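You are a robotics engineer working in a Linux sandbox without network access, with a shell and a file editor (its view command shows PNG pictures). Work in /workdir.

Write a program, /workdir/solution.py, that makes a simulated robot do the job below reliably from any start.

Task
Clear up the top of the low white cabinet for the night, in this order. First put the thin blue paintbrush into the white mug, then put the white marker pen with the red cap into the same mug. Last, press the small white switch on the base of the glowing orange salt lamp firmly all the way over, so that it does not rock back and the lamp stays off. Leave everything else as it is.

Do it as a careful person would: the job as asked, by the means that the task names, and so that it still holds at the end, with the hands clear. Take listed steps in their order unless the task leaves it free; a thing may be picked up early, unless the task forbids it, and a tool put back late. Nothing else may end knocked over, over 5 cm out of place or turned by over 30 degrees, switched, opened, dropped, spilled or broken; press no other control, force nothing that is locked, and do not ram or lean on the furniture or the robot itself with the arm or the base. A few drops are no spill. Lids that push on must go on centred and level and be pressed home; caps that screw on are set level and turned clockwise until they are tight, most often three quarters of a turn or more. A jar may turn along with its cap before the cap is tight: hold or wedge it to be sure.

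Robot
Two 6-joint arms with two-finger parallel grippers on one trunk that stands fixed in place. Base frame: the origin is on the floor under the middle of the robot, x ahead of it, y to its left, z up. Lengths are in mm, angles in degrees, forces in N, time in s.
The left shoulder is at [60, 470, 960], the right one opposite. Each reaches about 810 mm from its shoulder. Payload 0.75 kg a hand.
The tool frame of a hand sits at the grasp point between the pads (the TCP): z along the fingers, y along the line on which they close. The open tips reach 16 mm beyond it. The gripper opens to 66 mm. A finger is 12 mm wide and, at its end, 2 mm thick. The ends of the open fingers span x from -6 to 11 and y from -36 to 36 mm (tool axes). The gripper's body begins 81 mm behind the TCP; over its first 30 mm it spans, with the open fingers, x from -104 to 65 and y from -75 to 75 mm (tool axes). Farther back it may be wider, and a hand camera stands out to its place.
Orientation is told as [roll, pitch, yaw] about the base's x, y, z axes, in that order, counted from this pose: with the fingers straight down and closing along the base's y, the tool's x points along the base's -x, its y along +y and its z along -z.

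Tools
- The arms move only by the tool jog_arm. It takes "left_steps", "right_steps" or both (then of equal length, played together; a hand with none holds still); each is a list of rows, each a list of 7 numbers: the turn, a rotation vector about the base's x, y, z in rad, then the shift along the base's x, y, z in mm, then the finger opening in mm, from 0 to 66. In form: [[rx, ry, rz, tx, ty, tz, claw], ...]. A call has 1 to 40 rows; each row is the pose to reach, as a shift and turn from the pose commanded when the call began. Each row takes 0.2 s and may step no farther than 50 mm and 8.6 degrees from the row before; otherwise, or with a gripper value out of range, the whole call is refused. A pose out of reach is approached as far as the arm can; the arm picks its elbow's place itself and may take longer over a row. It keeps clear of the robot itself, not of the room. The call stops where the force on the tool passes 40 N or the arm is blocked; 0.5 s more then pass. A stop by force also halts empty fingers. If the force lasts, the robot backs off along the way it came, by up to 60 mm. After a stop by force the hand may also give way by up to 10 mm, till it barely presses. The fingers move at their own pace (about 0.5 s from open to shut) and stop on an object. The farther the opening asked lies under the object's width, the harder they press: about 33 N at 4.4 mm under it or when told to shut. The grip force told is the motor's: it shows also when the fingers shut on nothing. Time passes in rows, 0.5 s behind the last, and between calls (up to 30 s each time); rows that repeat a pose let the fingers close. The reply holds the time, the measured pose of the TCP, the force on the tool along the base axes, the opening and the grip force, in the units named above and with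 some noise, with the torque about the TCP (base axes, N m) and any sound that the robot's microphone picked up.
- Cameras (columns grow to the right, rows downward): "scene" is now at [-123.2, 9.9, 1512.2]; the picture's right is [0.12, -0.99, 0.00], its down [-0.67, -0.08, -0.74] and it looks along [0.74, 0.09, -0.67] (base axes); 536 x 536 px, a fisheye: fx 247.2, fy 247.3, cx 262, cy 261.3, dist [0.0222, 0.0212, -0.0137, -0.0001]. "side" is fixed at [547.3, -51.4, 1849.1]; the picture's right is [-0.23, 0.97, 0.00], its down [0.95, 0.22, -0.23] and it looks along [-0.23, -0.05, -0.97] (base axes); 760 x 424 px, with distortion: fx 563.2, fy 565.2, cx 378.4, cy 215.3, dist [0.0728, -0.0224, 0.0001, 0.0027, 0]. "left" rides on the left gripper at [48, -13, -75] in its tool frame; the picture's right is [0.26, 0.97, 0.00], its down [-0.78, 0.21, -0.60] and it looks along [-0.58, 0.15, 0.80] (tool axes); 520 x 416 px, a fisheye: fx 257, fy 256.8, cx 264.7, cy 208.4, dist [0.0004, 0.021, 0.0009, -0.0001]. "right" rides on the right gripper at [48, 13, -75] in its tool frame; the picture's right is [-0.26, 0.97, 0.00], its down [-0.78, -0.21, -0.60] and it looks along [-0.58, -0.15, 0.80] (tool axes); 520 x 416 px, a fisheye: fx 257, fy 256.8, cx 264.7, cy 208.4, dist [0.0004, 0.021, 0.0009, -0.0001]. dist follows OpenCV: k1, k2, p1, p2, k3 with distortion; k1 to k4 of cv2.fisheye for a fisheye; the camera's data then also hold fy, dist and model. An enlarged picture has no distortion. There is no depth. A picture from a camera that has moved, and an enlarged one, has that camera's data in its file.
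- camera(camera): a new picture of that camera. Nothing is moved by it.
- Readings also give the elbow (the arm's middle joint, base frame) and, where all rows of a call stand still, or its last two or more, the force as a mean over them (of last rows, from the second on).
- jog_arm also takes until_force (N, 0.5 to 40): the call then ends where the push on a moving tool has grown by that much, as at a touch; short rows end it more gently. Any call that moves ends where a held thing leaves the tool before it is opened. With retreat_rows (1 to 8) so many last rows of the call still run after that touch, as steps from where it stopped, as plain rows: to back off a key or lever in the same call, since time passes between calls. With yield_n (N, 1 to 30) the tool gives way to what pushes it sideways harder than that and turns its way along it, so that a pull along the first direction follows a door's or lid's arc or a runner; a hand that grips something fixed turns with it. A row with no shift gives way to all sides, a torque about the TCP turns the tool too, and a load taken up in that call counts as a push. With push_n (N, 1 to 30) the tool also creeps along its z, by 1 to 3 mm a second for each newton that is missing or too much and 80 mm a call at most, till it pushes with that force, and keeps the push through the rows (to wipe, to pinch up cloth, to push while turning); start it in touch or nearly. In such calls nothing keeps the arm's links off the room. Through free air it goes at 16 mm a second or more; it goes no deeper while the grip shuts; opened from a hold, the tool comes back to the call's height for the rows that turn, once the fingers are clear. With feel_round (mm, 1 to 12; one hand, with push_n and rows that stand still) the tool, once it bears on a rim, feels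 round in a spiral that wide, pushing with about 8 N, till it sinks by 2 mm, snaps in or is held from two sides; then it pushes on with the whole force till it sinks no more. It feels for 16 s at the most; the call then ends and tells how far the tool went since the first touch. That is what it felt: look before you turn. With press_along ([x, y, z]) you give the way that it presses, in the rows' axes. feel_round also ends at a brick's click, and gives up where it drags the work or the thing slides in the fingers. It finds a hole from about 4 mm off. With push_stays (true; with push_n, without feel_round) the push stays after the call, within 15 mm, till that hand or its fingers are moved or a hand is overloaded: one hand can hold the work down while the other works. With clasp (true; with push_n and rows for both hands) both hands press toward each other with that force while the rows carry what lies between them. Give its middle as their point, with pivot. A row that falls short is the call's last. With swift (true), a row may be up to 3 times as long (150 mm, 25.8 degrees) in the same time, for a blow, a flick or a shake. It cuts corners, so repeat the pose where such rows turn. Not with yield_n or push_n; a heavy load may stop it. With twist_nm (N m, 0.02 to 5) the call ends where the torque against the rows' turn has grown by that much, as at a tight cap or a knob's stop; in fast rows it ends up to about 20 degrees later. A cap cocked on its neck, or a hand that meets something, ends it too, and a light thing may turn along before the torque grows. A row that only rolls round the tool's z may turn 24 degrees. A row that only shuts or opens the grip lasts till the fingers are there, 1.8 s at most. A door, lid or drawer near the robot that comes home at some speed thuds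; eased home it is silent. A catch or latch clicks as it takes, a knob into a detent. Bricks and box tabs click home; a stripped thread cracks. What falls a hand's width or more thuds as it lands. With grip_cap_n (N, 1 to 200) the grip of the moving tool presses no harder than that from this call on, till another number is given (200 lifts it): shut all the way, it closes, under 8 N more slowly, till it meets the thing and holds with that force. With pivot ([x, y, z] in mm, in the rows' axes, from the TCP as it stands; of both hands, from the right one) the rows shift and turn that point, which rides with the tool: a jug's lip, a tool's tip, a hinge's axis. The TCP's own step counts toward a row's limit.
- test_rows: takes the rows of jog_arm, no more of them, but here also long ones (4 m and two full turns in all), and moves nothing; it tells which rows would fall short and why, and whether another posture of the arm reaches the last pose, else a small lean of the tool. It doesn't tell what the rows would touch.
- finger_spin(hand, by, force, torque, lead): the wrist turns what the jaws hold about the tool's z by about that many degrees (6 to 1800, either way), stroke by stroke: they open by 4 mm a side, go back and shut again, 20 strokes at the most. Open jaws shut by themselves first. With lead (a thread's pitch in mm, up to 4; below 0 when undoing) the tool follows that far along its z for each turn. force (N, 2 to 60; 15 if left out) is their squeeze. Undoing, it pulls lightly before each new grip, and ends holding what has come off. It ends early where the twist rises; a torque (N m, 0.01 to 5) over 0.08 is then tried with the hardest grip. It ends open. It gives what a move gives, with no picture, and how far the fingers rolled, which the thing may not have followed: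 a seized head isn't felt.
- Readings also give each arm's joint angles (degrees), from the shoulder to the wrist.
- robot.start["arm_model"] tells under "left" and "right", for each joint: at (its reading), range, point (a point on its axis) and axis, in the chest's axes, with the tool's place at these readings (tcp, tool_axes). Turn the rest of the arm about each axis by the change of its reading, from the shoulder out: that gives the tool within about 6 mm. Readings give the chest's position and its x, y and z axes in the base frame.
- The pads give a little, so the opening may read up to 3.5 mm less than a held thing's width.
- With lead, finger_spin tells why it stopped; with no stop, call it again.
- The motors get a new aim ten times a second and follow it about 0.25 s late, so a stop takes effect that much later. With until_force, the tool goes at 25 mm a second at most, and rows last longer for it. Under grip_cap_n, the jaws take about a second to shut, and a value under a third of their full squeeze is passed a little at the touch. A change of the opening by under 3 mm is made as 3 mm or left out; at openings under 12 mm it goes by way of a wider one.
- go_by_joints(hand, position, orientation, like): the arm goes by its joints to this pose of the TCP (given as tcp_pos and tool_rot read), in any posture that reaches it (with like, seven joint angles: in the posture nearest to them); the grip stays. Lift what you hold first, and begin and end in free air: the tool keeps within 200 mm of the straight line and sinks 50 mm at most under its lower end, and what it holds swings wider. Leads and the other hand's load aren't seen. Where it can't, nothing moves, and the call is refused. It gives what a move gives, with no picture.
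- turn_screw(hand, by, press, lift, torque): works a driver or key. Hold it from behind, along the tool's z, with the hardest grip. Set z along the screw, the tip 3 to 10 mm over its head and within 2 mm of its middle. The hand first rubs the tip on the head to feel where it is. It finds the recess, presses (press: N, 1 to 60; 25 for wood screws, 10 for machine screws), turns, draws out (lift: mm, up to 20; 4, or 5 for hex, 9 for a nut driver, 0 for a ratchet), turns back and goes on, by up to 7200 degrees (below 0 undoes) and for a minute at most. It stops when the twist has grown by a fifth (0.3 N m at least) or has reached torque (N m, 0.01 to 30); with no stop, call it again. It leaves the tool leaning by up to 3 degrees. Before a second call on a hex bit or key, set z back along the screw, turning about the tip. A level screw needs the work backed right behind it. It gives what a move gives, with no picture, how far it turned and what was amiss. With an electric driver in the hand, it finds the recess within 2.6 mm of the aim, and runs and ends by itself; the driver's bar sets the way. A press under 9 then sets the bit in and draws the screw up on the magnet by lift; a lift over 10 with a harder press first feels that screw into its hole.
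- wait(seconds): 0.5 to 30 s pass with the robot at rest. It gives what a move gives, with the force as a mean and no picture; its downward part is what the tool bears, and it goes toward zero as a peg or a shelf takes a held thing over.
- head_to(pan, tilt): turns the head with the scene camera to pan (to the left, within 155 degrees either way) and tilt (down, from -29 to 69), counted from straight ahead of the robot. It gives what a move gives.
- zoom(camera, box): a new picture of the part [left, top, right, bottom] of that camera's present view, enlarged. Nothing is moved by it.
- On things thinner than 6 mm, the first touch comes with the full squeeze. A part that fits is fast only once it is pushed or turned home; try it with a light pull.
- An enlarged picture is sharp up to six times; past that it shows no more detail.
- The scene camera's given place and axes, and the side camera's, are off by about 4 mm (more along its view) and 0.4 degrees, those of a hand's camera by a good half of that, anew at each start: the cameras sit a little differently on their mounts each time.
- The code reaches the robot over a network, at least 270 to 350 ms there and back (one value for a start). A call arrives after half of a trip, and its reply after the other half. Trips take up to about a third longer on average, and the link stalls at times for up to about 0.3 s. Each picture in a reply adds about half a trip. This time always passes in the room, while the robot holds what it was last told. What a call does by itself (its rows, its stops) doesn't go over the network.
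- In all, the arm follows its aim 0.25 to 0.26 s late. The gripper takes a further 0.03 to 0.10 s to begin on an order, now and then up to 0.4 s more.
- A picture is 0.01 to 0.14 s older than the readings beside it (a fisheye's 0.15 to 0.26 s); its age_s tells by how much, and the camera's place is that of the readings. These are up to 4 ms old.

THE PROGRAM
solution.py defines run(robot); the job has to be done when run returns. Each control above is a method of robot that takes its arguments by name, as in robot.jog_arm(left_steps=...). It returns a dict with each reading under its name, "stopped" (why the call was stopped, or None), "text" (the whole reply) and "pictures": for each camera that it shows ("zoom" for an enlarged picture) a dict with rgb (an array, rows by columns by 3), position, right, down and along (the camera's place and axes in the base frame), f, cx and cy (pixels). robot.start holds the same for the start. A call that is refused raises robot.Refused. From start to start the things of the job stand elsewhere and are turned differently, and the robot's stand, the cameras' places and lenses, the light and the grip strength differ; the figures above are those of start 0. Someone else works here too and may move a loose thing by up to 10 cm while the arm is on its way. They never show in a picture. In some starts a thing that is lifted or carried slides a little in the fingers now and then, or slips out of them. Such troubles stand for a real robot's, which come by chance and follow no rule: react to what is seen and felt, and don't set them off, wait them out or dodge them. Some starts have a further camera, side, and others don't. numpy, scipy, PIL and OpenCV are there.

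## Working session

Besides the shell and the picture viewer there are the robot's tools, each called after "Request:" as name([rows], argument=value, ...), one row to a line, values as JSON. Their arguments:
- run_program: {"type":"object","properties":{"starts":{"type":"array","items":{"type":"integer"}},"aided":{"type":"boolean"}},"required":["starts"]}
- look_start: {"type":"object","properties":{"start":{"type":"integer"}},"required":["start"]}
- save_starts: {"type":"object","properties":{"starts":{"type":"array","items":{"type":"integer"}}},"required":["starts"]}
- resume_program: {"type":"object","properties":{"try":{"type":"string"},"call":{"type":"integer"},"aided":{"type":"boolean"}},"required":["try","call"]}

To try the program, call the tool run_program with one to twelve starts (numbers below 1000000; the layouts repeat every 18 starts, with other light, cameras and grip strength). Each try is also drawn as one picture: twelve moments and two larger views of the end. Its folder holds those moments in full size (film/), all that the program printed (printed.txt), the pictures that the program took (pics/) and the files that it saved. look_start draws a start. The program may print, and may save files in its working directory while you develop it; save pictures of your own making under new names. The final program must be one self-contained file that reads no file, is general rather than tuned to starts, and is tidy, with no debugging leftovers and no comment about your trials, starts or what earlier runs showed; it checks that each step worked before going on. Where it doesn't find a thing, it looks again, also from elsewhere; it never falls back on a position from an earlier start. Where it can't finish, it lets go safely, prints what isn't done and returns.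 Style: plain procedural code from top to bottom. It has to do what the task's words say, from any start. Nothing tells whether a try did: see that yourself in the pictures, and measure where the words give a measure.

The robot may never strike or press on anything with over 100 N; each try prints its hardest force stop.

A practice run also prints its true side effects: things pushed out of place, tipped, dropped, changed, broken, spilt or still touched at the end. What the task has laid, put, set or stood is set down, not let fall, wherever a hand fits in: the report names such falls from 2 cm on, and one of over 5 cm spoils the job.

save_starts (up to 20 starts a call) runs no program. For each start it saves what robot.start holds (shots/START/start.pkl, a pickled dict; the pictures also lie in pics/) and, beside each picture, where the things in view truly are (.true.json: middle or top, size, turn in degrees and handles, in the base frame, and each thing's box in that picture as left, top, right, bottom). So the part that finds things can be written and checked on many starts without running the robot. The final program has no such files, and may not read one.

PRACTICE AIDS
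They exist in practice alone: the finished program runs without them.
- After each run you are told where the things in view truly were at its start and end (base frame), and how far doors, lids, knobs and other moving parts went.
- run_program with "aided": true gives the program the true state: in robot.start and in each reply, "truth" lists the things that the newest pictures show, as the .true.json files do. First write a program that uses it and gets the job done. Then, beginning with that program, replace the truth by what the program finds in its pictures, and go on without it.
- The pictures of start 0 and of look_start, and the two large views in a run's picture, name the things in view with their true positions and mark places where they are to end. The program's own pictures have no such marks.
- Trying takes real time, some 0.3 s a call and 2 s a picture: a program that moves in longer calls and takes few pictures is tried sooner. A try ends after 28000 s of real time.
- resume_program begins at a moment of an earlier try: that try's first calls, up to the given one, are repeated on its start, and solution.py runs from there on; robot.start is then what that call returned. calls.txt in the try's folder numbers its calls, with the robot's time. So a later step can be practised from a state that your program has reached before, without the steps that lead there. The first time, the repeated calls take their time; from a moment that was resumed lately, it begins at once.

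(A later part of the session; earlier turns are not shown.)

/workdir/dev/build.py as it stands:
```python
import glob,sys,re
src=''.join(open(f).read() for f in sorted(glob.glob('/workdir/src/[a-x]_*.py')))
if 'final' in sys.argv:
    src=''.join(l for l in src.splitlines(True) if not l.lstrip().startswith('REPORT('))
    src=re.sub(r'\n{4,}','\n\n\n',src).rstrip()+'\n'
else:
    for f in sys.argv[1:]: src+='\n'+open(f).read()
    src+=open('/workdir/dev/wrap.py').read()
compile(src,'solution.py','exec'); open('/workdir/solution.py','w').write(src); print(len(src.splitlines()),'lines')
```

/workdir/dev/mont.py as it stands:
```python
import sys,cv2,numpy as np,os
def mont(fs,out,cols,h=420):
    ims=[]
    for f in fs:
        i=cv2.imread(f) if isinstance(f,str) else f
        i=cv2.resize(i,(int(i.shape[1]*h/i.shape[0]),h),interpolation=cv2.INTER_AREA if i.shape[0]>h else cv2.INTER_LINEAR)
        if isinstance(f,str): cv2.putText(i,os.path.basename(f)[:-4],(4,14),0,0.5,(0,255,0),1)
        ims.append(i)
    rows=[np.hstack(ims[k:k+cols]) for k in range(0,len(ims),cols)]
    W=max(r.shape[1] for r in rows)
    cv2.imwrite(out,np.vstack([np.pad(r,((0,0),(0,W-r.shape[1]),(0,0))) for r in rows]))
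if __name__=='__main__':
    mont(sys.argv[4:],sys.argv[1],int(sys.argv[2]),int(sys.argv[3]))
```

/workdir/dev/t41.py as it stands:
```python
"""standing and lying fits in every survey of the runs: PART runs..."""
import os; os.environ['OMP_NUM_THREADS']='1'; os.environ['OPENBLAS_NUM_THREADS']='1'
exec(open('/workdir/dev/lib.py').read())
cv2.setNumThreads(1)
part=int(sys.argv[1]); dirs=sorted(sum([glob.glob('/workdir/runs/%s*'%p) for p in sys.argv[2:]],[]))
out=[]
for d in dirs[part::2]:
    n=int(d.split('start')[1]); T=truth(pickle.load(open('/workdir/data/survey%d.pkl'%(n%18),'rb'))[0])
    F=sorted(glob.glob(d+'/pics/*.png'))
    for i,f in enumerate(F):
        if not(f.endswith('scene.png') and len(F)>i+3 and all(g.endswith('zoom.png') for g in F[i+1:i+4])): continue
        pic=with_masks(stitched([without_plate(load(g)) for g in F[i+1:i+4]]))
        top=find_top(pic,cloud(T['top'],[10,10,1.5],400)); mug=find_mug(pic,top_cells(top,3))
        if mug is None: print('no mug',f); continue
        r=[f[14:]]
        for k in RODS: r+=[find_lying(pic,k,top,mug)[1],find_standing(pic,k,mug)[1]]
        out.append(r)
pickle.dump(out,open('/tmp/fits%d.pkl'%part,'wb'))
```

```bash
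cd /workdir && python3 dev/build.py final && python3 dev/lint.py | head -2; cp solution.py final_v5.py; rm -rf src_v5; cp -r src src_v5; diff final_v4.py final_v5.py
```

```text
1285 lines
undefined set()
'left' 'ij' 'down' 'along' 'dist' 'pale match' 'xyz' 'stopped' 'force' 'zoom' 'pan' 
19c19
<               "parts": [(4, 164, "blue"), (168, 195, "pale")],
---
>               "parts": [(4, 164, "blue"), (168, 195, "pale")], "glimpse": 0.22,
23c23
<                "parts": [(1, 8, "red"), (12, 82, "pale"), (90, 134, "red")],
---
>                "parts": [(1, 8, "red"), (12, 82, "pale"), (90, 134, "red")], "glimpse": 0.35,
998c998,1001
<     """The fit, the rod, and whether it stands in the mug.  One that was put in is most likely still there."""
---
>     """How sure the find is, the rod, and whether it stands in the mug.
> 
>     One that was put in is most likely still there, and the other may hide much of it, so a glimpse of it will do.
>     """
1001,1003c1004,1009
<     if standing_fit > max(0.35, lying_fit + (-0.25 if kind in world["put in"] else 0.1)):
<         return standing_fit, standing, True
<     return lying_fit, lying, False
---
>     if kind in world["put in"]:
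>         lying_fit -= 0.15
>         needed = max(RODS[kind]["glimpse"], lying_fit - 0.1)
>     else:
>         needed = max(0.35, lying_fit + 0.1)
>     return (1.0, standing, True) if standing_fit > needed else (lying_fit, lying, False)
```

Request:
run_program(starts=[197,204,205,206,208,209,210,211,212,213,214,215])

```text
start 197: the program ran to its end; ended at 297 s after 191 calls; force stops 0; side effects: none; picture: runs/040_start197/film.png
truly, at the start (base frame, mm): art brush middle [420.0, 53.0, 745.0], turned 96.0 degrees; mug middle [457.0, -366.0, 787.0], turned 51.0 degrees; marker pen middle [521.0, -176.0, 749.0], turned -12.0 degrees; lamp switch middle [470.0, 25.0, 764.0], slid to 5.0 (shut -5.0, open 5.0); salt lamp middle [538.0, 20.0, 840.0], turned 90.0 degrees; lid middle [640.0, -260.0, 950.0], turned 90.0 degrees
truly, at the end (base frame, mm): art brush middle [469.0, -355.0, 840.0], turned 59.0 degrees; mug middle [457.0, -366.0, 787.0], turned 51.0 degrees; marker pen middle [449.0, -361.0, 813.0], turned -125.0 degrees; lamp switch middle [470.0, 11.0, 764.0], slid to -5.0 (shut -5.0, open 5.0)
truly, parts that move: lamp switch slides from -5 (shut) to 5 (open) mm: 5 at the start, -5 to 5 on the way, -5 at the end; left cabinet door turns from 0 (shut) to 105 (open) degrees: 0 at the start, 0 to 0 on the way, 0 at the end; right cabinet door turns from 0 (shut) to 105 (open) degrees: 0 at the start, 0 to 0 on the way, 0 at the end
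Done: put the paintbrush into the mug.
Done: put the marker into the mug.
Done: switch the lamp off.

start 204: the program ran to its end; ended at 323 s after 201 calls; force stops 0; side effects: none; picture: runs/040_start204/film.png
truly, at the start (base frame, mm): art brush middle [396.0, 272.0, 745.0], turned 71.0 degrees; mug middle [341.0, -430.0, 787.0], turned -159.0 degrees; marker pen middle [396.0, -188.0, 749.0], turned -145.0 degrees; lamp switch middle [420.0, -25.0, 764.0], slid to 5.0 (shut -5.0, open 5.0); salt lamp middle [489.0, -30.0, 840.0], turned 90.0 degrees; lid middle [590.0, -310.0, 950.0], turned 90.0 degrees; salt lamp cord middle [593.0, 159.0, 755.0]; water bottle middle [590.0, -310.0, 846.0], turned 90.0 degrees; salt lamp plug middle [688.0, 210.0, 860.0], turned -90.0 degrees; spray bottle middle [570.0, -430.0, 875.0], turned 150.0 degrees
truly, at the end (base frame, mm): art brush middle [383.0, -399.0, 841.0], turned 20.0 degrees; mug middle [341.0, -431.0, 787.0], turned -159.0 degrees; marker pen middle [349.0, -429.0, 814.0], turned 12.0 degrees; lamp switch middle [420.0, -35.0, 764.0], slid to -5.0 (shut -5.0, open 5.0); spray bottle trigger middle [602.0, -448.0, 965.0], turned to -0.0 degrees (shut 0.0, open 20.0); lid middle [590.0, -310.0, 950.0], turned 90.0 degrees; spray bottle middle [570.0, -430.0, 875.0], turned 150.0 degrees
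truly, parts that move: lamp switch slides from -5 (shut) to 5 (open) mm: 5 at the start, -5 to 5 on the way, -5 at the end; left cabinet door turns from 0 (shut) to 105 (open) degrees: 0 at the start, 0 to 0 on the way, 0 at the end; right cabinet door turns from 0 (shut) to 105 (open) degrees: 0 at the start, 0 to 0 on the way, 0 at the end; spray bottle trigger turns from 0 (shut) to 20 (open) degrees: -0 at the start, -0 to -0 on the way, -0 at the end
Trying again: the brush lies otherwise than it seemed.
Done: put the paintbrush into the mug.
Done: put the marker into the mug.
Done: switch the lamp off.

start 205: the program ran to its end; ended at 322 s after 204 calls; force stops 0; side effects: none; picture: runs/040_start205/film.png
truly, at the start (base frame, mm): art brush middle [417.0, 309.0, 745.0], turned -119.0 degrees; mug middle [434.0, -384.0, 787.0], turned -70.0 degrees; marker pen middle [428.0, -182.0, 749.0], turned -47.0 degrees; lamp switch middle [470.0, 25.0, 764.0], slid to 5.0 (shut -5.0, open 5.0); salt lamp middle [539.0, 20.0, 840.0], turned 90.0 degrees; lid middle [640.0, -260.0, 950.0], turned 90.0 degrees; water bottle middle [640.0, -260.0, 846.0], turned 90.0 degrees; spray bottle trigger middle [652.0, -398.0, 965.0], turned to -0.0 degrees (shut 0.0, open 20.0); spray bottle middle [620.0, -380.0, 875.0], turned 150.0 degrees; salt lamp cord middle [643.0, 209.0, 755.0]
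truly, at the end (base frame, mm): art brush middle [462.0, -362.0, 840.0], turned -6.0 degrees; mug middle [435.0, -384.0, 787.0], turned -71.0 degrees; marker pen middle [420.0, -371.0, 809.0], turned 177.0 degrees; lamp switch middle [470.0, 15.0, 764.0], slid to -5.0 (shut -5.0, open 5.0)
truly, parts that move: lamp switch slides from -5 (shut) to 5 (open) mm: 5 at the start, -5 to 5 on the way, -5 at the end; spray bottle trigger turns from 0 (shut) to 20 (open) degrees: -0 at the start, -0 to -0 on the way, -0 at the end; left cabinet door turns from 0 (shut) to 105 (open) degrees: 0 at the start, 0 to 0 on the way, 0 at the end; right cabinet door turns from 0 (shut) to 105 (open) degrees: 0 at the start, 0 to 0 on the way, 0 at the end
Trying again: the brush lies otherwise than it seemed.
Done: put the paintbrush into the mug.
Done: put the marker into the mug.
Done: switch the lamp off.

start 206: the program ran to its end; ended at 288 s after 190 calls; force stops 0; side effects: none; picture: runs/040_start206/film.png
truly, at the start (base frame, mm): art brush middle [545.0, 277.0, 745.0], turned -48.0 degrees; mug middle [609.0, -141.0, 787.0], turned 142.0 degrees; marker pen middle [476.0, -165.0, 749.0], turned 75.0 degrees; lamp switch middle [570.0, 25.0, 764.0], slid to 5.0 (shut -5.0, open 5.0); salt lamp middle [639.0, 20.0, 840.0], turned 90.0 degrees; lid middle [740.0, -260.0, 950.0], turned 90.0 degrees
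truly, at the end (base frame, mm): art brush middle [651.0, -170.0, 840.0], turned -24.0 degrees; mug middle [609.0, -141.0, 787.0], turned 142.0 degrees; marker pen middle [620.0, -138.0, 814.0], turned 50.0 degrees; lamp switch middle [570.0, 15.0, 764.0], slid to -5.0 (shut -5.0, open 5.0)
truly, parts that move: lamp switch slides from -5 (shut) to 5 (open) mm: 5 at the start, -5 to 5 on the way, -5 at the end; left cabinet door turns from 0 (shut) to 105 (open) degrees: 0 at the start, 0 to 0 on the way, 0 at the end; right cabinet door turns from 0 (shut) to 105 (open) degrees: 0 at the start, 0 to 0 on the way, 0 at the end
Done: put the paintbrush into the mug.
Done: put the marker into the mug.
Done: switch the lamp off.

start 208: the program ran to its end; ended at 294 s after 188 calls; force stops 0; side effects: none; picture: runs/040_start208/film.png
truly, at the start (base frame, mm): art brush middle [372.0, 278.0, 745.0], turned 145.0 degrees; mug middle [450.0, -219.0, 787.0], turned 37.0 degrees; marker pen middle [340.0, -141.0, 749.0], turned 91.0 degrees; lamp switch middle [420.0, -25.0, 764.0], slid to 5.0 (shut -5.0, open 5.0); lid middle [590.0, -310.0, 950.0], turned 90.0 degrees; salt lamp middle [489.0, -30.0, 840.0], turned 90.0 degrees; water bottle middle [590.0, -310.0, 846.0], turned 90.0 degrees; spray bottle trigger middle [602.0, -448.0, 965.0], turned to -0.0 degrees (shut 0.0, open 20.0); spray bottle middle [570.0, -430.0, 875.0], turned 150.0 degrees; salt lamp cord middle [593.0, 159.0, 755.0]; salt lamp plug middle [688.0, 210.0, 860.0], turned -90.0 degrees
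truly, at the end (base frame, mm): art brush middle [462.0, -251.0, 839.0], turned -42.0 degrees; mug middle [450.0, -219.0, 787.0], turned 37.0 degrees; marker pen middle [435.0, -252.0, 814.0], turned 82.0 degrees; lamp switch middle [420.0, -35.0, 764.0], slid to -5.0 (shut -5.0, open 5.0); spray bottle trigger middle [602.0, -448.0, 965.0], turned to -0.0 degrees (shut 0.0, open 20.0); lid middle [590.0, -310.0, 950.0], turned 90.0 degrees; spray bottle middle [570.0, -430.0, 875.0], turned 150.0 degrees
truly, parts that move: lamp switch slides from -5 (shut) to 5 (open) mm: 5 at the start, -5 to 5 on the way, -5 at the end; spray bottle trigger turns from 0 (shut) to 20 (open) degrees: -0 at the start, -0 to -0 on the way, -0 at the end; left cabinet door turns from 0 (shut) to 105 (open) degrees: 0 at the start, 0 to 0 on the way, 0 at the end; right cabinet door turns from 0 (shut) to 105 (open) degrees: 0 at the start, 0 to 0 on the way, 0 at the end
Done: put the paintbrush into the mug.
Done: put the marker into the mug.
Done: switch the lamp off.

start 209: the program ran to its end; ended at 305 s after 190 calls; force stops 0; side effects: none; picture: runs/040_start209/film.png
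truly, at the start (base frame, mm): art brush middle [517.0, 309.0, 745.0], turned 146.0 degrees; mug middle [513.0, -391.0, 787.0], turned 170.0 degrees; marker pen middle [484.0, -130.0, 749.0], turned -106.0 degrees; lamp switch middle [570.0, 25.0, 764.0], slid to 5.0 (shut -5.0, open 5.0); salt lamp middle [639.0, 20.0, 840.0], turned 90.0 degrees
truly, at the end (base frame, mm): art brush middle [544.0, -364.0, 840.0], turned 69.0 degrees; mug middle [513.0, -391.0, 787.0], turned 171.0 degrees; marker pen middle [526.0, -378.0, 813.0], turned 64.0 degrees; lamp switch middle [570.0, 15.0, 764.0], slid to -5.0 (shut -5.0, open 5.0)
truly, parts that move: lamp switch slides from -5 (shut) to 5 (open) mm: 5 at the start, -5 to 5 on the way, -5 at the end; left cabinet door turns from 0 (shut) to 105 (open) degrees: 0 at the start, 0 to 0 on the way, 0 at the end; right cabinet door turns from 0 (shut) to 105 (open) degrees: 0 at the start, 0 to 0 on the way, 0 at the end
Done: put the paintbrush into the mug.
Done: put the marker into the mug.
Done: switch the lamp off.

start 210: the program ran to its end; ended at 336 s after 202 calls; force stops 0; side effects: none; picture: runs/040_start210/film.png
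truly, at the start (base frame, mm): art brush middle [383.0, 161.0, 745.0], turned 155.0 degrees; mug middle [384.0, -314.0, 787.0], turned -70.0 degrees; marker pen middle [404.0, -161.0, 749.0], turned -11.0 degrees; lamp switch middle [420.0, -25.0, 764.0], slid to 5.0 (shut -5.0, open 5.0); lid middle [590.0, -310.0, 950.0], turned 90.0 degrees; salt lamp middle [489.0, -30.0, 840.0], turned 90.0 degrees; water bottle middle [590.0, -310.0, 846.0], turned 90.0 degrees; spray bottle middle [570.0, -430.0, 875.0], turned 150.0 degrees
truly, at the end (base frame, mm): art brush middle [388.0, -328.0, 839.0], turned -75.0 degrees; mug middle [384.0, -314.0, 787.0], turned -69.0 degrees; marker pen middle [369.0, -311.0, 814.0], turned 49.0 degrees; lamp switch middle [420.0, -41.0, 764.0], slid to -5.0 (shut -5.0, open 5.0); spray bottle trigger middle [602.0, -448.0, 965.0], turned to -0.0 degrees (shut 0.0, open 20.0); lid middle [590.0, -310.0, 950.0], turned 90.0 degrees; spray bottle middle [570.0, -430.0, 875.0], turned 150.0 degrees
truly, parts that move: lamp switch slides from -5 (shut) to 5 (open) mm: 5 at the start, -5 to 5 on the way, -5 at the end; left cabinet door turns from 0 (shut) to 105 (open) degrees: 0 at the start, 0 to 0 on the way, 0 at the end; right cabinet door turns from 0 (shut) to 105 (open) degrees: 0 at the start, 0 to 0 on the way, 0 at the end; spray bottle trigger turns from 0 (shut) to 20 (open) degrees: -0 at the start, -0 to -0 on the way, -0 at the end
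Trying again: the brush lies otherwise than it seemed.
Done: put the paintbrush into the mug.
Done: put the marker into the mug.
Done: switch the lamp off.

start 211: the program ran to its end; ended at 262 s after 162 calls; force stops 0; side effects: none; picture: runs/040_start211/film.png
truly, at the start (base frame, mm): art brush middle [486.0, -13.0, 745.0], turned -133.0 degrees; mug middle [521.0, -590.0, 787.0], turned 1.0 degrees; marker pen middle [542.0, -466.0, 749.0], turned 50.0 degrees; lamp switch middle [520.0, -225.0, 764.0], slid to 5.0 (shut -5.0, open 5.0); lid middle [690.0, -510.0, 950.0], turned 90.0 degrees; salt lamp middle [589.0, -230.0, 840.0], turned 90.0 degrees; water bottle middle [690.0, -510.0, 846.0], turned 90.0 degrees; spray bottle trigger middle [702.0, -648.0, 965.0], turned to -0.0 degrees (shut 0.0, open 20.0)
truly, at the end (base frame, mm): art brush middle [535.0, -582.0, 840.0], turned 18.0 degrees; mug middle [521.0, -590.0, 787.0], turned 1.0 degrees; marker pen middle [518.0, -574.0, 814.0], turned 0.0 degrees; lamp switch middle [520.0, -235.0, 764.0], slid to -5.0 (shut -5.0, open 5.0)
truly, parts that move: lamp switch slides from -5 (shut) to 5 (open) mm: 5 at the start, -5 to 5 on the way, -5 at the end; spray bottle trigger turns from 0 (shut) to 20 (open) degrees: -0 at the start, -0 to -0 on the way, -0 at the end; left cabinet door turns from 0 (shut) to 105 (open) degrees: 0 at the start, 0 to 0 on the way, 0 at the end; right cabinet door turns from 0 (shut) to 105 (open) degrees: 0 at the start, 0 to 0 on the way, 0 at the end
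Trying again: the brush lies otherwise than it seemed.
Done: put the paintbrush into the mug.
Done: put the marker into the mug.
Done: switch the lamp off.

start 212: the program ran to its end; ended at 359 s after 222 calls; force stops 3, the hardest at 40 N; side effects: none; picture: runs/040_start212/film.png
truly, at the start (base frame, mm): art brush middle [430.0, 298.0, 745.0], turned 14.0 degrees; mug middle [464.0, -328.0, 787.0], turned 0.0 degrees; marker pen middle [453.0, -121.0, 749.0], turned -173.0 degrees; lamp switch middle [470.0, 25.0, 764.0], slid to 5.0 (shut -5.0, open 5.0); lid middle [640.0, -260.0, 950.0], turned 90.0 degrees; salt lamp middle [539.0, 20.0, 840.0], turned 90.0 degrees; water bottle middle [640.0, -260.0, 846.0], turned 90.0 degrees; spray bottle trigger middle [652.0, -398.0, 965.0], turned to -0.0 degrees (shut 0.0, open 20.0); spray bottle middle [620.0, -380.0, 875.0], turned 150.0 degrees; salt lamp cord middle [643.0, 209.0, 755.0]
truly, at the end (base frame, mm): art brush middle [453.0, -295.0, 840.0], turned 88.0 degrees; mug middle [464.0, -328.0, 787.0], turned 0.0 degrees; marker pen middle [440.0, -317.0, 811.0], turned 84.0 degrees; lamp switch middle [470.0, 15.0, 764.0], slid to -5.0 (shut -5.0, open 5.0)
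truly, parts that move: lamp switch slides from -5 (shut) to 5 (open) mm: 5 at the start, -5 to 5 on the way, -5 at the end; spray bottle trigger turns from 0 (shut) to 20 (open) degrees: -0 at the start, -0 to -0 on the way, -0 at the end; left cabinet door turns from 0 (shut) to 105 (open) degrees: 0 at the start, 0 to 0 on the way, 0 at the end; right cabinet door turns from 0 (shut) to 105 (open) degrees: 0 at the start, 0 to 0 on the way, 0 at the end
Trying again: the right arm's move ended early (stopped in row 1 (right hand): the held thing left the tool; the commanded pose is now the measured one).
Done: put the paintbrush into the mug.
Done: put the marker into the mug.
Done: switch the lamp off.

start 213: the program ran to its end; ended at 280 s after 182 calls; force stops 0; side effects: none; picture: runs/040_start213/film.png
truly, at the start (base frame, mm): art brush middle [450.0, 109.0, 745.0], turned -82.0 degrees; mug middle [574.0, -247.0, 787.0], turned 138.0 degrees; marker pen middle [408.0, -165.0, 749.0], turned 86.0 degrees; lamp switch middle [520.0, -25.0, 764.0], slid to 5.0 (shut -5.0, open 5.0); salt lamp middle [589.0, -30.0, 840.0], turned 90.0 degrees; lid middle [690.0, -310.0, 950.0], turned 90.0 degrees; water bottle middle [690.0, -310.0, 846.0], turned 90.0 degrees; spray bottle middle [670.0, -430.0, 875.0], turned 150.0 degrees; salt lamp cord middle [693.0, 159.0, 755.0]
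truly, at the end (base frame, mm): art brush middle [573.0, -227.0, 839.0], turned 119.0 degrees; mug middle [574.0, -247.0, 787.0], turned 138.0 degrees; marker pen middle [601.0, -242.0, 814.0], turned 38.0 degrees; lamp switch middle [520.0, -36.0, 764.0], slid to -5.0 (shut -5.0, open 5.0)
truly, parts that move: lamp switch slides from -5 (shut) to 5 (open) mm: 5 at the start, -5 to 5 on the way, -5 at the end; left cabinet door turns from 0 (shut) to 105 (open) degrees: 0 at the start, 0 to 0 on the way, 0 at the end; right cabinet door turns from 0 (shut) to 105 (open) degrees: 0 at the start, 0 to 0 on the way, 0 at the end
Done: put the paintbrush into the mug.
Done: put the marker into the mug.
Done: switch the lamp off.

start 214: the program ran to its end; ended at 305 s after 195 calls; force stops 0; side effects: none; picture: runs/040_start214/film.png
truly, at the start (base frame, mm): art brush middle [541.0, 268.0, 745.0], turned -82.0 degrees; mug middle [494.0, -386.0, 787.0], turned 85.0 degrees; marker pen middle [579.0, -163.0, 749.0], turned -179.0 degrees; lamp switch middle [570.0, -25.0, 764.0], slid to 5.0 (shut -5.0, open 5.0); lid middle [740.0, -310.0, 950.0], turned 90.0 degrees; salt lamp middle [639.0, -30.0, 840.0], turned 90.0 degrees
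truly, at the end (base frame, mm): art brush middle [524.0, -415.0, 839.0], turned -18.0 degrees; mug middle [494.0, -386.0, 787.0], turned 85.0 degrees; marker pen middle [512.0, -398.0, 814.0], turned -38.0 degrees; lamp switch middle [570.0, -35.0, 764.0], slid to -5.0 (shut -5.0, open 5.0)
truly, parts that move: lamp switch slides from -5 (shut) to 5 (open) mm: 5 at the start, -5 to 5 on the way, -5 at the end; left cabinet door turns from 0 (shut) to 105 (open) degrees: 0 at the start, 0 to 0 on the way, 0 at the end; right cabinet door turns from 0 (shut) to 105 (open) degrees: 0 at the start, 0 to 0 on the way, 0 at the end
Done: put the paintbrush into the mug.
Done: put the marker into the mug.
Done: switch the lamp off.

start 215: the program ran to its end; ended at 323 s after 198 calls; force stops 0; side effects: none; picture: runs/040_start215/film.png
truly, at the start (base frame, mm): art brush middle [420.0, 53.0, 745.0], turned 96.0 degrees; mug middle [457.0, -366.0, 787.0], turned 51.0 degrees; marker pen middle [521.0, -176.0, 749.0], turned -12.0 degrees; lamp switch middle [470.0, 25.0, 764.0], slid to 5.0 (shut -5.0, open 5.0); salt lamp middle [538.0, 20.0, 840.0], turned 90.0 degrees; lid middle [640.0, -260.0, 950.0], turned 90.0 degrees; salt lamp cord middle [643.0, 209.0, 755.0]
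truly, at the end (base frame, mm): art brush middle [467.0, -353.0, 840.0], turned 64.0 degrees; mug middle [457.0, -366.0, 787.0], turned 51.0 degrees; marker pen middle [448.0, -362.0, 812.0], turned -117.0 degrees; lamp switch middle [470.0, 15.0, 764.0], slid to -5.0 (shut -5.0, open 5.0)
truly, parts that move: lamp switch slides from -5 (shut) to 5 (open) mm: 5 at the start, -5 to 5 on the way, -5 at the end; left cabinet door turns from 0 (shut) to 105 (open) degrees: 0 at the start, 0 to 0 on the way, 0 at the end; right cabinet door turns from 0 (shut) to 105 (open) degrees: 0 at the start, 0 to 0 on the way, 0 at the end; spray bottle trigger turns from 0 (shut) to 20 (open) degrees: -0 at the start, -0 to -0 on the way, -0 at the end
Trying again: the brush is no longer where it lay.
Done: put the paintbrush into the mug.
Done: put the marker into the mug.
Done: switch the lamp off.
```

```bash
cd /workdir && cat > dev/ends.py <<'EOF'
import sys,glob; sys.path.insert(0,'/workdir/dev')
from mont import mont
import cv2,numpy as np
ims=[]
for d in sorted(sum([glob.glob('/workdir/runs/%s*'%p) for p in sys.argv[1:]],[])):
    Z=sorted(glob.glob(d+'/pics/*_zoom.png'))[-3:]
    a=np.hstack([cv2.imread(z) for z in (Z[1],Z[0])]); a=cv2.resize(a,(320,160),interpolation=cv2.INTER_AREA); cv2.putText(a,d[-3:],(4,14),0,0.5,(0,255,0),1); ims.append(a)
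mont(ims,'/tmp/ends.png',4,160)
EOF
python3 dev/ends.py 040; ls runs/040_start212/pics/*.png | sed 's/.*\///; s/.png//' | tr '\n' ' '
```

```text
000_left 000_right 000_scene 000_side 005_scene 007_scene 008_zoom 009_zoom 010_zoom 015_left 017_left 054_scene 055_zoom 056_zoom 057_zoom 062_right 064_right 084_zoom 086_zoom 111_zoom 118_scene 119_zoom 120_zoom 121_zoom 125_right 127_right 149_scene 150_zoom 151_zoom 152_zoom 156_right 158_right 179_zoom 181_zoom 207_zoom 213_scene 214_zoom 215_zoom 216_zoom 218_right 223_left 227_left 251_scene 252_zoom 253_zoom 254_zoom 256_right 
```

View /tmp/ends.png

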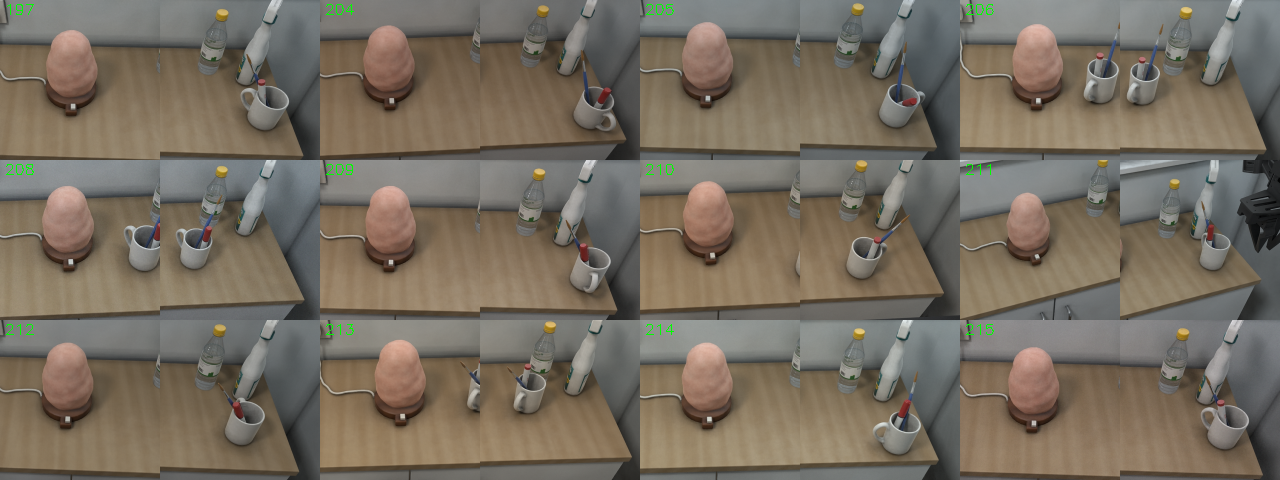

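Request:
run_program(starts=[216,217,218,219,220,221,225,235,236,237,238,243])

```text
start 216: the program ran to its end; ended at 293 s after 186 calls; force stops 0; side effects: none; picture: runs/041_start216/film.png
truly, at the start (base frame, mm): art brush middle [488.0, 260.0, 745.0], turned -61.0 degrees; mug middle [460.0, -401.0, 787.0], turned -22.0 degrees; marker pen middle [454.0, -117.0, 749.0], turned 166.0 degrees; lamp switch middle [470.0, 25.0, 764.0], slid to 5.0 (shut -5.0, open 5.0); lid middle [640.0, -260.0, 950.0], turned 90.0 degrees; salt lamp middle [539.0, 20.0, 840.0], turned 90.0 degrees; water bottle middle [640.0, -260.0, 846.0], turned 90.0 degrees; spray bottle middle [620.0, -380.0, 875.0], turned 150.0 degrees
truly, at the end (base frame, mm): art brush middle [473.0, -379.0, 840.0], turned 42.0 degrees; mug middle [460.0, -401.0, 787.0], turned -22.0 degrees; marker pen middle [454.0, -381.0, 813.0], turned 42.0 degrees; lamp switch middle [470.0, 14.0, 764.0], slid to -5.0 (shut -5.0, open 5.0)
truly, parts that move: lamp switch slides from -5 (shut) to 5 (open) mm: 5 at the start, -5 to 5 on the way, -5 at the end; left cabinet door turns from 0 (shut) to 105 (open) degrees: 0 at the start, 0 to 0 on the way, 0 at the end; right cabinet door turns from 0 (shut) to 105 (open) degrees: 0 at the start, 0 to 0 on the way, 0 at the end; spray bottle trigger turns from 0 (shut) to 20 (open) degrees: -0 at the start, -0 to -0 on the way, -0 at the end
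Done: put the paintbrush into the mug.
Done: put the marker into the mug.
Done: switch the lamp off.

start 217: the program ran to its end; ended at 303 s after 187 calls; force stops 0; side effects: none; picture: runs/041_start217/film.png
truly, at the start (base frame, mm): art brush middle [468.0, 324.0, 745.0], turned -105.0 degrees; mug middle [593.0, -187.0, 787.0], turned 147.0 degrees; marker pen middle [524.0, -43.0, 749.0], turned 99.0 degrees; lamp switch middle [570.0, 25.0, 764.0], slid to 5.0 (shut -5.0, open 5.0); salt lamp middle [639.0, 20.0, 840.0], turned 90.0 degrees; lid middle [740.0, -260.0, 950.0], turned 90.0 degrees
truly, at the end (base frame, mm): art brush middle [639.0, -207.0, 840.0], turned -12.0 degrees; mug middle [593.0, -187.0, 787.0], turned 147.0 degrees; marker pen middle [617.0, -184.0, 814.0], turned 39.0 degrees; lamp switch middle [570.0, 15.0, 764.0], slid to -5.0 (shut -5.0, open 5.0)
truly, parts that move: lamp switch slides from -5 (shut) to 5 (open) mm: 5 at the start, -5 to 5 on the way, -5 at the end; left cabinet door turns from 0 (shut) to 105 (open) degrees: 0 at the start, 0 to 0 on the way, 0 at the end; right cabinet door turns from 0 (shut) to 105 (open) degrees: 0 at the start, 0 to 0 on the way, 0 at the end; spray bottle trigger turns from 0 (shut) to 20 (open) degrees: -0 at the start, -0 to -0 on the way, -0 at the end
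Done: put the paintbrush into the mug.
Done: put the marker into the mug.
Done: switch the lamp off.

start 218: the program ran to its end; ended at 303 s after 188 calls; force stops 0; side effects: none; picture: runs/041_start218/film.png
truly, at the start (base frame, mm): art brush middle [611.0, 215.0, 745.0], turned 83.0 degrees; mug middle [597.0, -214.0, 787.0], turned 74.0 degrees; marker pen middle [514.0, -98.0, 749.0], turned -10.0 degrees; lamp switch middle [570.0, 25.0, 764.0], slid to 5.0 (shut -5.0, open 5.0); salt lamp middle [639.0, 20.0, 840.0], turned 90.0 degrees; lid middle [740.0, -260.0, 950.0], turned 90.0 degrees
truly, at the end (base frame, mm): art brush middle [625.0, -233.0, 839.0], turned -3.0 degrees; mug middle [597.0, -214.0, 787.0], turned 74.0 degrees; marker pen middle [593.0, -213.0, 814.0], turned 54.0 degrees; lamp switch middle [570.0, 15.0, 764.0], slid to -5.0 (shut -5.0, open 5.0)
truly, parts that move: lamp switch slides from -5 (shut) to 5 (open) mm: 5 at the start, -5 to 5 on the way, -5 at the end; left cabinet door turns from 0 (shut) to 105 (open) degrees: 0 at the start, 0 to 0 on the way, 0 at the end; right cabinet door turns from 0 (shut) to 105 (open) degrees: 0 at the start, 0 to 0 on the way, 0 at the end
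Done: put the paintbrush into the mug.
Done: put the marker into the mug.
Done: switch the lamp off.

start 219: the program ran to its end; ended at 338 s after 200 calls; force stops 0; side effects: none; picture: runs/041_start219/film.png
truly, at the start (base frame, mm): art brush middle [324.0, 152.0, 745.0], turned 97.0 degrees; mug middle [344.0, -378.0, 787.0], turned -156.0 degrees; marker pen middle [381.0, -214.0, 749.0], turned 17.0 degrees; lamp switch middle [420.0, -25.0, 764.0], slid to 5.0 (shut -5.0, open 5.0); salt lamp middle [489.0, -30.0, 840.0], turned 90.0 degrees; lid middle [590.0, -310.0, 950.0], turned 90.0 degrees; water bottle middle [590.0, -310.0, 846.0], turned 90.0 degrees; salt lamp cord middle [593.0, 159.0, 755.0]; spray bottle middle [570.0, -430.0, 875.0], turned 150.0 degrees; salt lamp plug middle [688.0, 210.0, 860.0], turned -90.0 degrees
truly, at the end (base frame, mm): art brush middle [369.0, -339.0, 840.0], turned 63.0 degrees; mug middle [344.0, -378.0, 787.0], turned -156.0 degrees; marker pen middle [355.0, -378.0, 815.0], turned 119.0 degrees; lamp switch middle [420.0, -36.0, 764.0], slid to -5.0 (shut -5.0, open 5.0); spray bottle trigger middle [602.0, -448.0, 965.0], turned to -0.0 degrees (shut 0.0, open 20.0); lid middle [590.0, -310.0, 950.0], turned 90.0 degrees; spray bottle middle [570.0, -430.0, 875.0], turned 150.0 degrees
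truly, parts that move: lamp switch slides from -5 (shut) to 5 (open) mm: 5 at the start, -5 to 5 on the way, -5 at the end; left cabinet door turns from 0 (shut) to 105 (open) degrees: 0 at the start, 0 to 0 on the way, 0 at the end; right cabinet door turns from 0 (shut) to 105 (open) degrees: 0 at the start, 0 to 0 on the way, 0 at the end; spray bottle trigger turns from 0 (shut) to 20 (open) degrees: -0 at the start, -0 to -0 on the way, -0 at the end
Trying again: the brush lies otherwise than it seemed.
Done: put the paintbrush into the mug.
Done: put the marker into the mug.
Done: switch the lamp off.

start 220: the program ran to its end; ended at 379 s after 231 calls; force stops 1, the hardest at 40 N; side effects: none; picture: runs/041_start220/film.png
truly, at the start (base frame, mm): art brush middle [484.0, 288.0, 745.0], turned 14.0 degrees; mug middle [434.0, -326.0, 787.0], turned -20.0 degrees; marker pen middle [475.0, -98.0, 749.0], turned 176.0 degrees; lamp switch middle [520.0, 25.0, 764.0], slid to 5.0 (shut -5.0, open 5.0); salt lamp middle [589.0, 20.0, 840.0], turned 90.0 degrees; lid middle [690.0, -260.0, 950.0], turned 90.0 degrees
truly, at the end (base frame, mm): art brush middle [447.0, -334.0, 839.0], turned -26.0 degrees; mug middle [434.0, -326.0, 787.0], turned -20.0 degrees; marker pen middle [436.0, -306.0, 814.0], turned 58.0 degrees; lamp switch middle [520.0, 15.0, 764.0], slid to -5.0 (shut -5.0, open 5.0)
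truly, parts that move: lamp switch slides from -5 (shut) to 5 (open) mm: 5 at the start, -5 to 5 on the way, -5 at the end; left cabinet door turns from 0 (shut) to 105 (open) degrees: 0 at the start, 0 to 0 on the way, 0 at the end; spray bottle trigger turns from 0 (shut) to 20 (open) degrees: -0 at the start, -0 to -0 on the way, -0 at the end; right cabinet door turns from 0 (shut) to 105 (open) degrees: 0 at the start, 0 to 0 on the way, 0 at the end
Trying again: the brush lies otherwise than it seemed.
Done: put the paintbrush into the mug.
Done: put the marker into the mug.
Done: switch the lamp off.

start 221: the program ran to its end; ended at 302 s after 190 calls; force stops 0; side effects: none; picture: runs/041_start221/film.png
truly, at the start (base frame, mm): art brush middle [513.0, 300.0, 745.0], turned -93.0 degrees; mug middle [552.0, -398.0, 787.0], turned 129.0 degrees; marker pen middle [522.0, -222.0, 749.0], turned 108.0 degrees; lamp switch middle [570.0, 25.0, 764.0], slid to 5.0 (shut -5.0, open 5.0); salt lamp middle [639.0, 20.0, 840.0], turned 90.0 degrees; lid middle [740.0, -260.0, 950.0], turned 90.0 degrees; water bottle middle [740.0, -260.0, 846.0], turned 90.0 degrees; spray bottle middle [720.0, -380.0, 875.0], turned 150.0 degrees; spray bottle trigger middle [752.0, -398.0, 965.0], turned to -0.0 degrees (shut 0.0, open 20.0)
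truly, at the end (base frame, mm): art brush middle [595.0, -401.0, 841.0], turned 38.0 degrees; mug middle [552.0, -398.0, 787.0], turned 129.0 degrees; marker pen middle [574.0, -400.0, 813.0], turned 43.0 degrees; lamp switch middle [570.0, 15.0, 764.0], slid to -5.0 (shut -5.0, open 5.0)
truly, parts that move: lamp switch slides from -5 (shut) to 5 (open) mm: 5 at the start, -5 to 5 on the way, -5 at the end; spray bottle trigger turns from 0 (shut) to 20 (open) degrees: -0 at the start, -0 to -0 on the way, -0 at the end; left cabinet door turns from 0 (shut) to 105 (open) degrees: 0 at the start, 0 to 0 on the way, 0 at the end; right cabinet door turns from 0 (shut) to 105 (open) degrees: 0 at the start, 0 to 0 on the way, 0 at the end
Done: put the paintbrush into the mug.
Done: put the marker into the mug.
Done: switch the lamp off.

start 225: the program ran to its end; ended at 331 s after 207 calls; force stops 0; side effects: none; picture: runs/041_start225/film.png
truly, at the start (base frame, mm): art brush middle [272.0, 185.0, 745.0], turned -28.0 degrees; mug middle [732.0, -167.0, 787.0], turned 106.0 degrees; marker pen middle [561.0, -1.0, 749.0], turned 39.0 degrees; lamp switch middle [456.0, 138.0, 764.0], slid to 5.0 (shut -5.0, open 5.0); salt lamp middle [508.0, 183.0, 840.0], turned 135.0 degrees; salt lamp cord middle [449.0, 390.0, 755.0]; salt lamp plug middle [479.0, 494.0, 860.0], turned -45.0 degrees
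truly, at the end (base frame, mm): art brush middle [744.0, -146.0, 851.0], turned 70.0 degrees; mug middle [732.0, -167.0, 787.0], turned 106.0 degrees; marker pen middle [734.0, -197.0, 814.0], turned 35.0 degrees; lamp switch middle [463.0, 131.0, 764.0], slid to -5.0 (shut -5.0, open 5.0); salt lamp plug middle [479.0, 494.0, 860.0], turned -45.0 degrees; salt lamp cord middle [449.0, 390.0, 755.0]
truly, parts that move: lamp switch slides from -5 (shut) to 5 (open) mm: 5 at the start, -5 to 5 on the way, -5 at the end; left cabinet door turns from 0 (shut) to 105 (open) degrees: 0 at the start, 0 to 0 on the way, 0 at the end; right cabinet door turns from 0 (shut) to 105 (open) degrees: 0 at the start, 0 to 0 on the way, 0 at the end; spray bottle trigger turns from 0 (shut) to 20 (open) degrees: -0 at the start, -0 to -0 on the way, -0 at the end
Done: put the paintbrush into the mug.
Done: put the marker into the mug.
Done: switch the lamp off.

start 235: the program ran to its end; ended at 315 s after 193 calls; force stops 0; side effects: none; picture: runs/041_start235/film.png
truly, at the start (base frame, mm): art brush middle [468.0, 324.0, 745.0], turned -105.0 degrees; mug middle [593.0, -187.0, 787.0], turned 147.0 degrees; marker pen middle [524.0, -43.0, 749.0], turned 99.0 degrees; lamp switch middle [570.0, 25.0, 764.0], slid to 5.0 (shut -5.0, open 5.0)
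truly, at the end (base frame, mm): art brush middle [637.0, -213.0, 840.0], turned -21.0 degrees; mug middle [593.0, -187.0, 787.0], turned 147.0 degrees; marker pen middle [617.0, -186.0, 814.0], turned 33.0 degrees; lamp switch middle [570.0, 15.0, 764.0], slid to -5.0 (shut -5.0, open 5.0)
truly, parts that move: lamp switch slides from -5 (shut) to 5 (open) mm: 5 at the start, -5 to 5 on the way, -5 at the end; left cabinet door turns from 0 (shut) to 105 (open) degrees: 0 at the start, 0 to 0 on the way, 0 at the end; spray bottle trigger turns from 0 (shut) to 20 (open) degrees: -0 at the start, -0 to -0 on the way, -0 at the end; right cabinet door turns from 0 (shut) to 105 (open) degrees: 0 at the start, 0 to 0 on the way, 0 at the end
Trying again: the brush lies otherwise than it seemed.
Done: put the paintbrush into the mug.
Done: put the marker into the mug.
Done: switch the lamp off.

start 236: the program ran to its end; ended at 307 s after 192 calls; force stops 0; side effects: none; picture: runs/041_start236/film.png
truly, at the start (base frame, mm): art brush middle [611.0, 215.0, 745.0], turned 83.0 degrees; mug middle [597.0, -214.0, 787.0], turned 74.0 degrees; marker pen middle [514.0, -98.0, 749.0], turned -10.0 degrees; lamp switch middle [570.0, 25.0, 764.0], slid to 5.0 (shut -5.0, open 5.0); lid middle [740.0, -260.0, 950.0], turned 90.0 degrees; salt lamp middle [638.0, 20.0, 840.0], turned 90.0 degrees; water bottle middle [740.0, -260.0, 846.0], turned 90.0 degrees; spray bottle middle [720.0, -380.0, 875.0], turned 150.0 degrees; spray bottle trigger middle [752.0, -398.0, 965.0], turned to -0.0 degrees (shut 0.0, open 20.0)
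truly, at the end (base frame, mm): art brush middle [625.0, -236.0, 840.0], turned -1.0 degrees; mug middle [597.0, -214.0, 787.0], turned 74.0 degrees; marker pen middle [575.0, -234.0, 810.0], turned 56.0 degrees; lamp switch middle [570.0, 15.0, 764.0], slid to -5.0 (shut -5.0, open 5.0)
truly, parts that move: lamp switch slides from -5 (shut) to 5 (open) mm: 5 at the start, -5 to 5 on the way, -5 at the end; spray bottle trigger turns from 0 (shut) to 20 (open) degrees: -0 at the start, -0 to -0 on the way, -0 at the end; left cabinet door turns from 0 (shut) to 105 (open) degrees: 0 at the start, 0 to 0 on the way, 0 at the end; right cabinet door turns from 0 (shut) to 105 (open) degrees: 0 at the start, 0 to 0 on the way, 0 at the end
Done: put the paintbrush into the mug.
Done: put the marker into the mug.
Done: switch the lamp off.

start 237: the program ran to its end; ended at 301 s after 185 calls; force stops 0; side effects: none; picture: runs/041_start237/film.png
truly, at the start (base frame, mm): art brush middle [324.0, 152.0, 745.0], turned 97.0 degrees; mug middle [344.0, -378.0, 787.0], turned -156.0 degrees; marker pen middle [381.0, -214.0, 749.0], turned 17.0 degrees; lamp switch middle [420.0, -25.0, 764.0], slid to 5.0 (shut -5.0, open 5.0); salt lamp middle [489.0, -30.0, 840.0], turned 90.0 degrees; lid middle [590.0, -310.0, 950.0], turned 90.0 degrees; spray bottle trigger middle [602.0, -448.0, 965.0], turned to -0.0 degrees (shut 0.0, open 20.0); water bottle middle [590.0, -310.0, 846.0], turned 90.0 degrees; salt lamp cord middle [593.0, 159.0, 755.0]
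truly, at the end (base frame, mm): art brush middle [368.0, -339.0, 839.0], turned 75.0 degrees; mug middle [344.0, -378.0, 787.0], turned -156.0 degrees; marker pen middle [381.0, -364.0, 814.0], turned 92.0 degrees; lamp switch middle [420.0, -36.0, 764.0], slid to -5.0 (shut -5.0, open 5.0); spray bottle trigger middle [602.0, -448.0, 965.0], turned to -0.0 degrees (shut 0.0, open 20.0); lid middle [590.0, -310.0, 950.0], turned 90.0 degrees; spray bottle middle [570.0, -430.0, 875.0], turned 150.0 degrees
truly, parts that move: lamp switch slides from -5 (shut) to 5 (open) mm: 5 at the start, -5 to 5 on the way, -5 at the end; spray bottle trigger turns from 0 (shut) to 20 (open) degrees: -0 at the start, -0 to -0 on the way, -0 at the end; left cabinet door turns from 0 (shut) to 105 (open) degrees: 0 at the start, 0 to 0 on the way, 0 at the end; right cabinet door turns from 0 (shut) to 105 (open) degrees: 0 at the start, 0 to 0 on the way, 0 at the end
Done: put the paintbrush into the mug.
Done: put the marker into the mug.
Done: switch the lamp off.

start 238: the program ran to its end; ended at 429 s after 327 calls; force stops 0; side effects: none; picture: runs/041_start238/film.png
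truly, at the start (base frame, mm): art brush middle [484.0, 288.0, 745.0], turned 14.0 degrees; mug middle [434.0, -326.0, 787.0], turned -20.0 degrees; marker pen middle [475.0, -98.0, 749.0], turned 176.0 degrees; lamp switch middle [520.0, 25.0, 764.0], slid to 5.0 (shut -5.0, open 5.0); lid middle [690.0, -260.0, 950.0], turned 90.0 degrees; salt lamp middle [589.0, 20.0, 840.0], turned 90.0 degrees
truly, at the end (base frame, mm): art brush middle [421.0, -287.0, 840.0], turned 91.0 degrees; mug middle [434.0, -326.0, 787.0], turned -20.0 degrees; marker pen middle [410.0, -330.0, 814.0], turned 100.0 degrees; lamp switch middle [520.0, 25.0, 764.0], slid to 5.0 (shut -5.0, open 5.0)
truly, parts that move: lamp switch slides from -5 (shut) to 5 (open) mm: 5 at the start, 5 to 5 on the way, 5 at the end; left cabinet door turns from 0 (shut) to 105 (open) degrees: 0 at the start, 0 to 0 on the way, 0 at the end; spray bottle trigger turns from 0 (shut) to 20 (open) degrees: -0 at the start, -0 to -0 on the way, -0 at the end; right cabinet door turns from 0 (shut) to 105 (open) degrees: 0 at the start, 0 to 0 on the way, 0 at the end
Trying again: the brush lies otherwise than it seemed.
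Trying again: the mug or the lamp's switch is not to be seen.
Trying again: the mug or the lamp's switch is not to be seen.
Trying again: the mug or the lamp's switch is not to be seen.
Trying again: the mug or the lamp's switch is not to be seen.
Trying again: the mug or the lamp's switch is not to be seen.
Trying again: the mug or the lamp's switch is not to be seen.
Trying again: the mug or the lamp's switch is not to be seen.
Giving up: the mug or the lamp's switch is not to be seen.
Not done: put the paintbrush into the mug.
Not done: put the marker into the mug.
Not done: switch the lamp off.

start 243: the program ran to its end; ended at 347 s after 214 calls; force stops 1, the hardest at 40 N; side effects: none; picture: runs/041_start243/film.png
truly, at the start (base frame, mm): art brush middle [272.0, 185.0, 745.0], turned -28.0 degrees; mug middle [732.0, -167.0, 787.0], turned 106.0 degrees; marker pen middle [561.0, -1.0, 749.0], turned 39.0 degrees; lamp switch middle [456.0, 138.0, 764.0], slid to 5.0 (shut -5.0, open 5.0); salt lamp middle [508.0, 183.0, 840.0], turned 135.0 degrees; salt lamp cord middle [449.0, 390.0, 755.0]; salt lamp plug middle [479.0, 494.0, 860.0], turned -45.0 degrees; lid middle [778.0, 57.0, 950.0], turned 135.0 degrees
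truly, at the end (base frame, mm): art brush middle [747.0, -148.0, 851.0], turned 57.0 degrees; mug middle [732.0, -167.0, 787.0], turned 106.0 degrees; marker pen middle [729.0, -194.0, 814.0], turned 30.0 degrees; lamp switch middle [465.0, 130.0, 764.0], slid to -5.0 (shut -5.0, open 5.0); salt lamp plug middle [479.0, 494.0, 860.0], turned -45.0 degrees; salt lamp cord middle [448.0, 390.0, 755.0]
truly, parts that move: lamp switch slides from -5 (shut) to 5 (open) mm: 5 at the start, -5 to 5 on the way, -5 at the end; left cabinet door turns from 0 (shut) to 105 (open) degrees: 0 at the start, 0 to 0 on the way, 0 at the end; spray bottle trigger turns from 0 (shut) to 20 (open) degrees: -0 at the start, -0 to -0 on the way, -0 at the end; right cabinet door turns from 0 (shut) to 105 (open) degrees: 0 at the start, 0 to 0 on the way, 0 at the end
Trying again: the brush lies otherwise than it seemed.
Done: put the paintbrush into the mug.
Done: put the marker into the mug.
Done: switch the lamp off.
```

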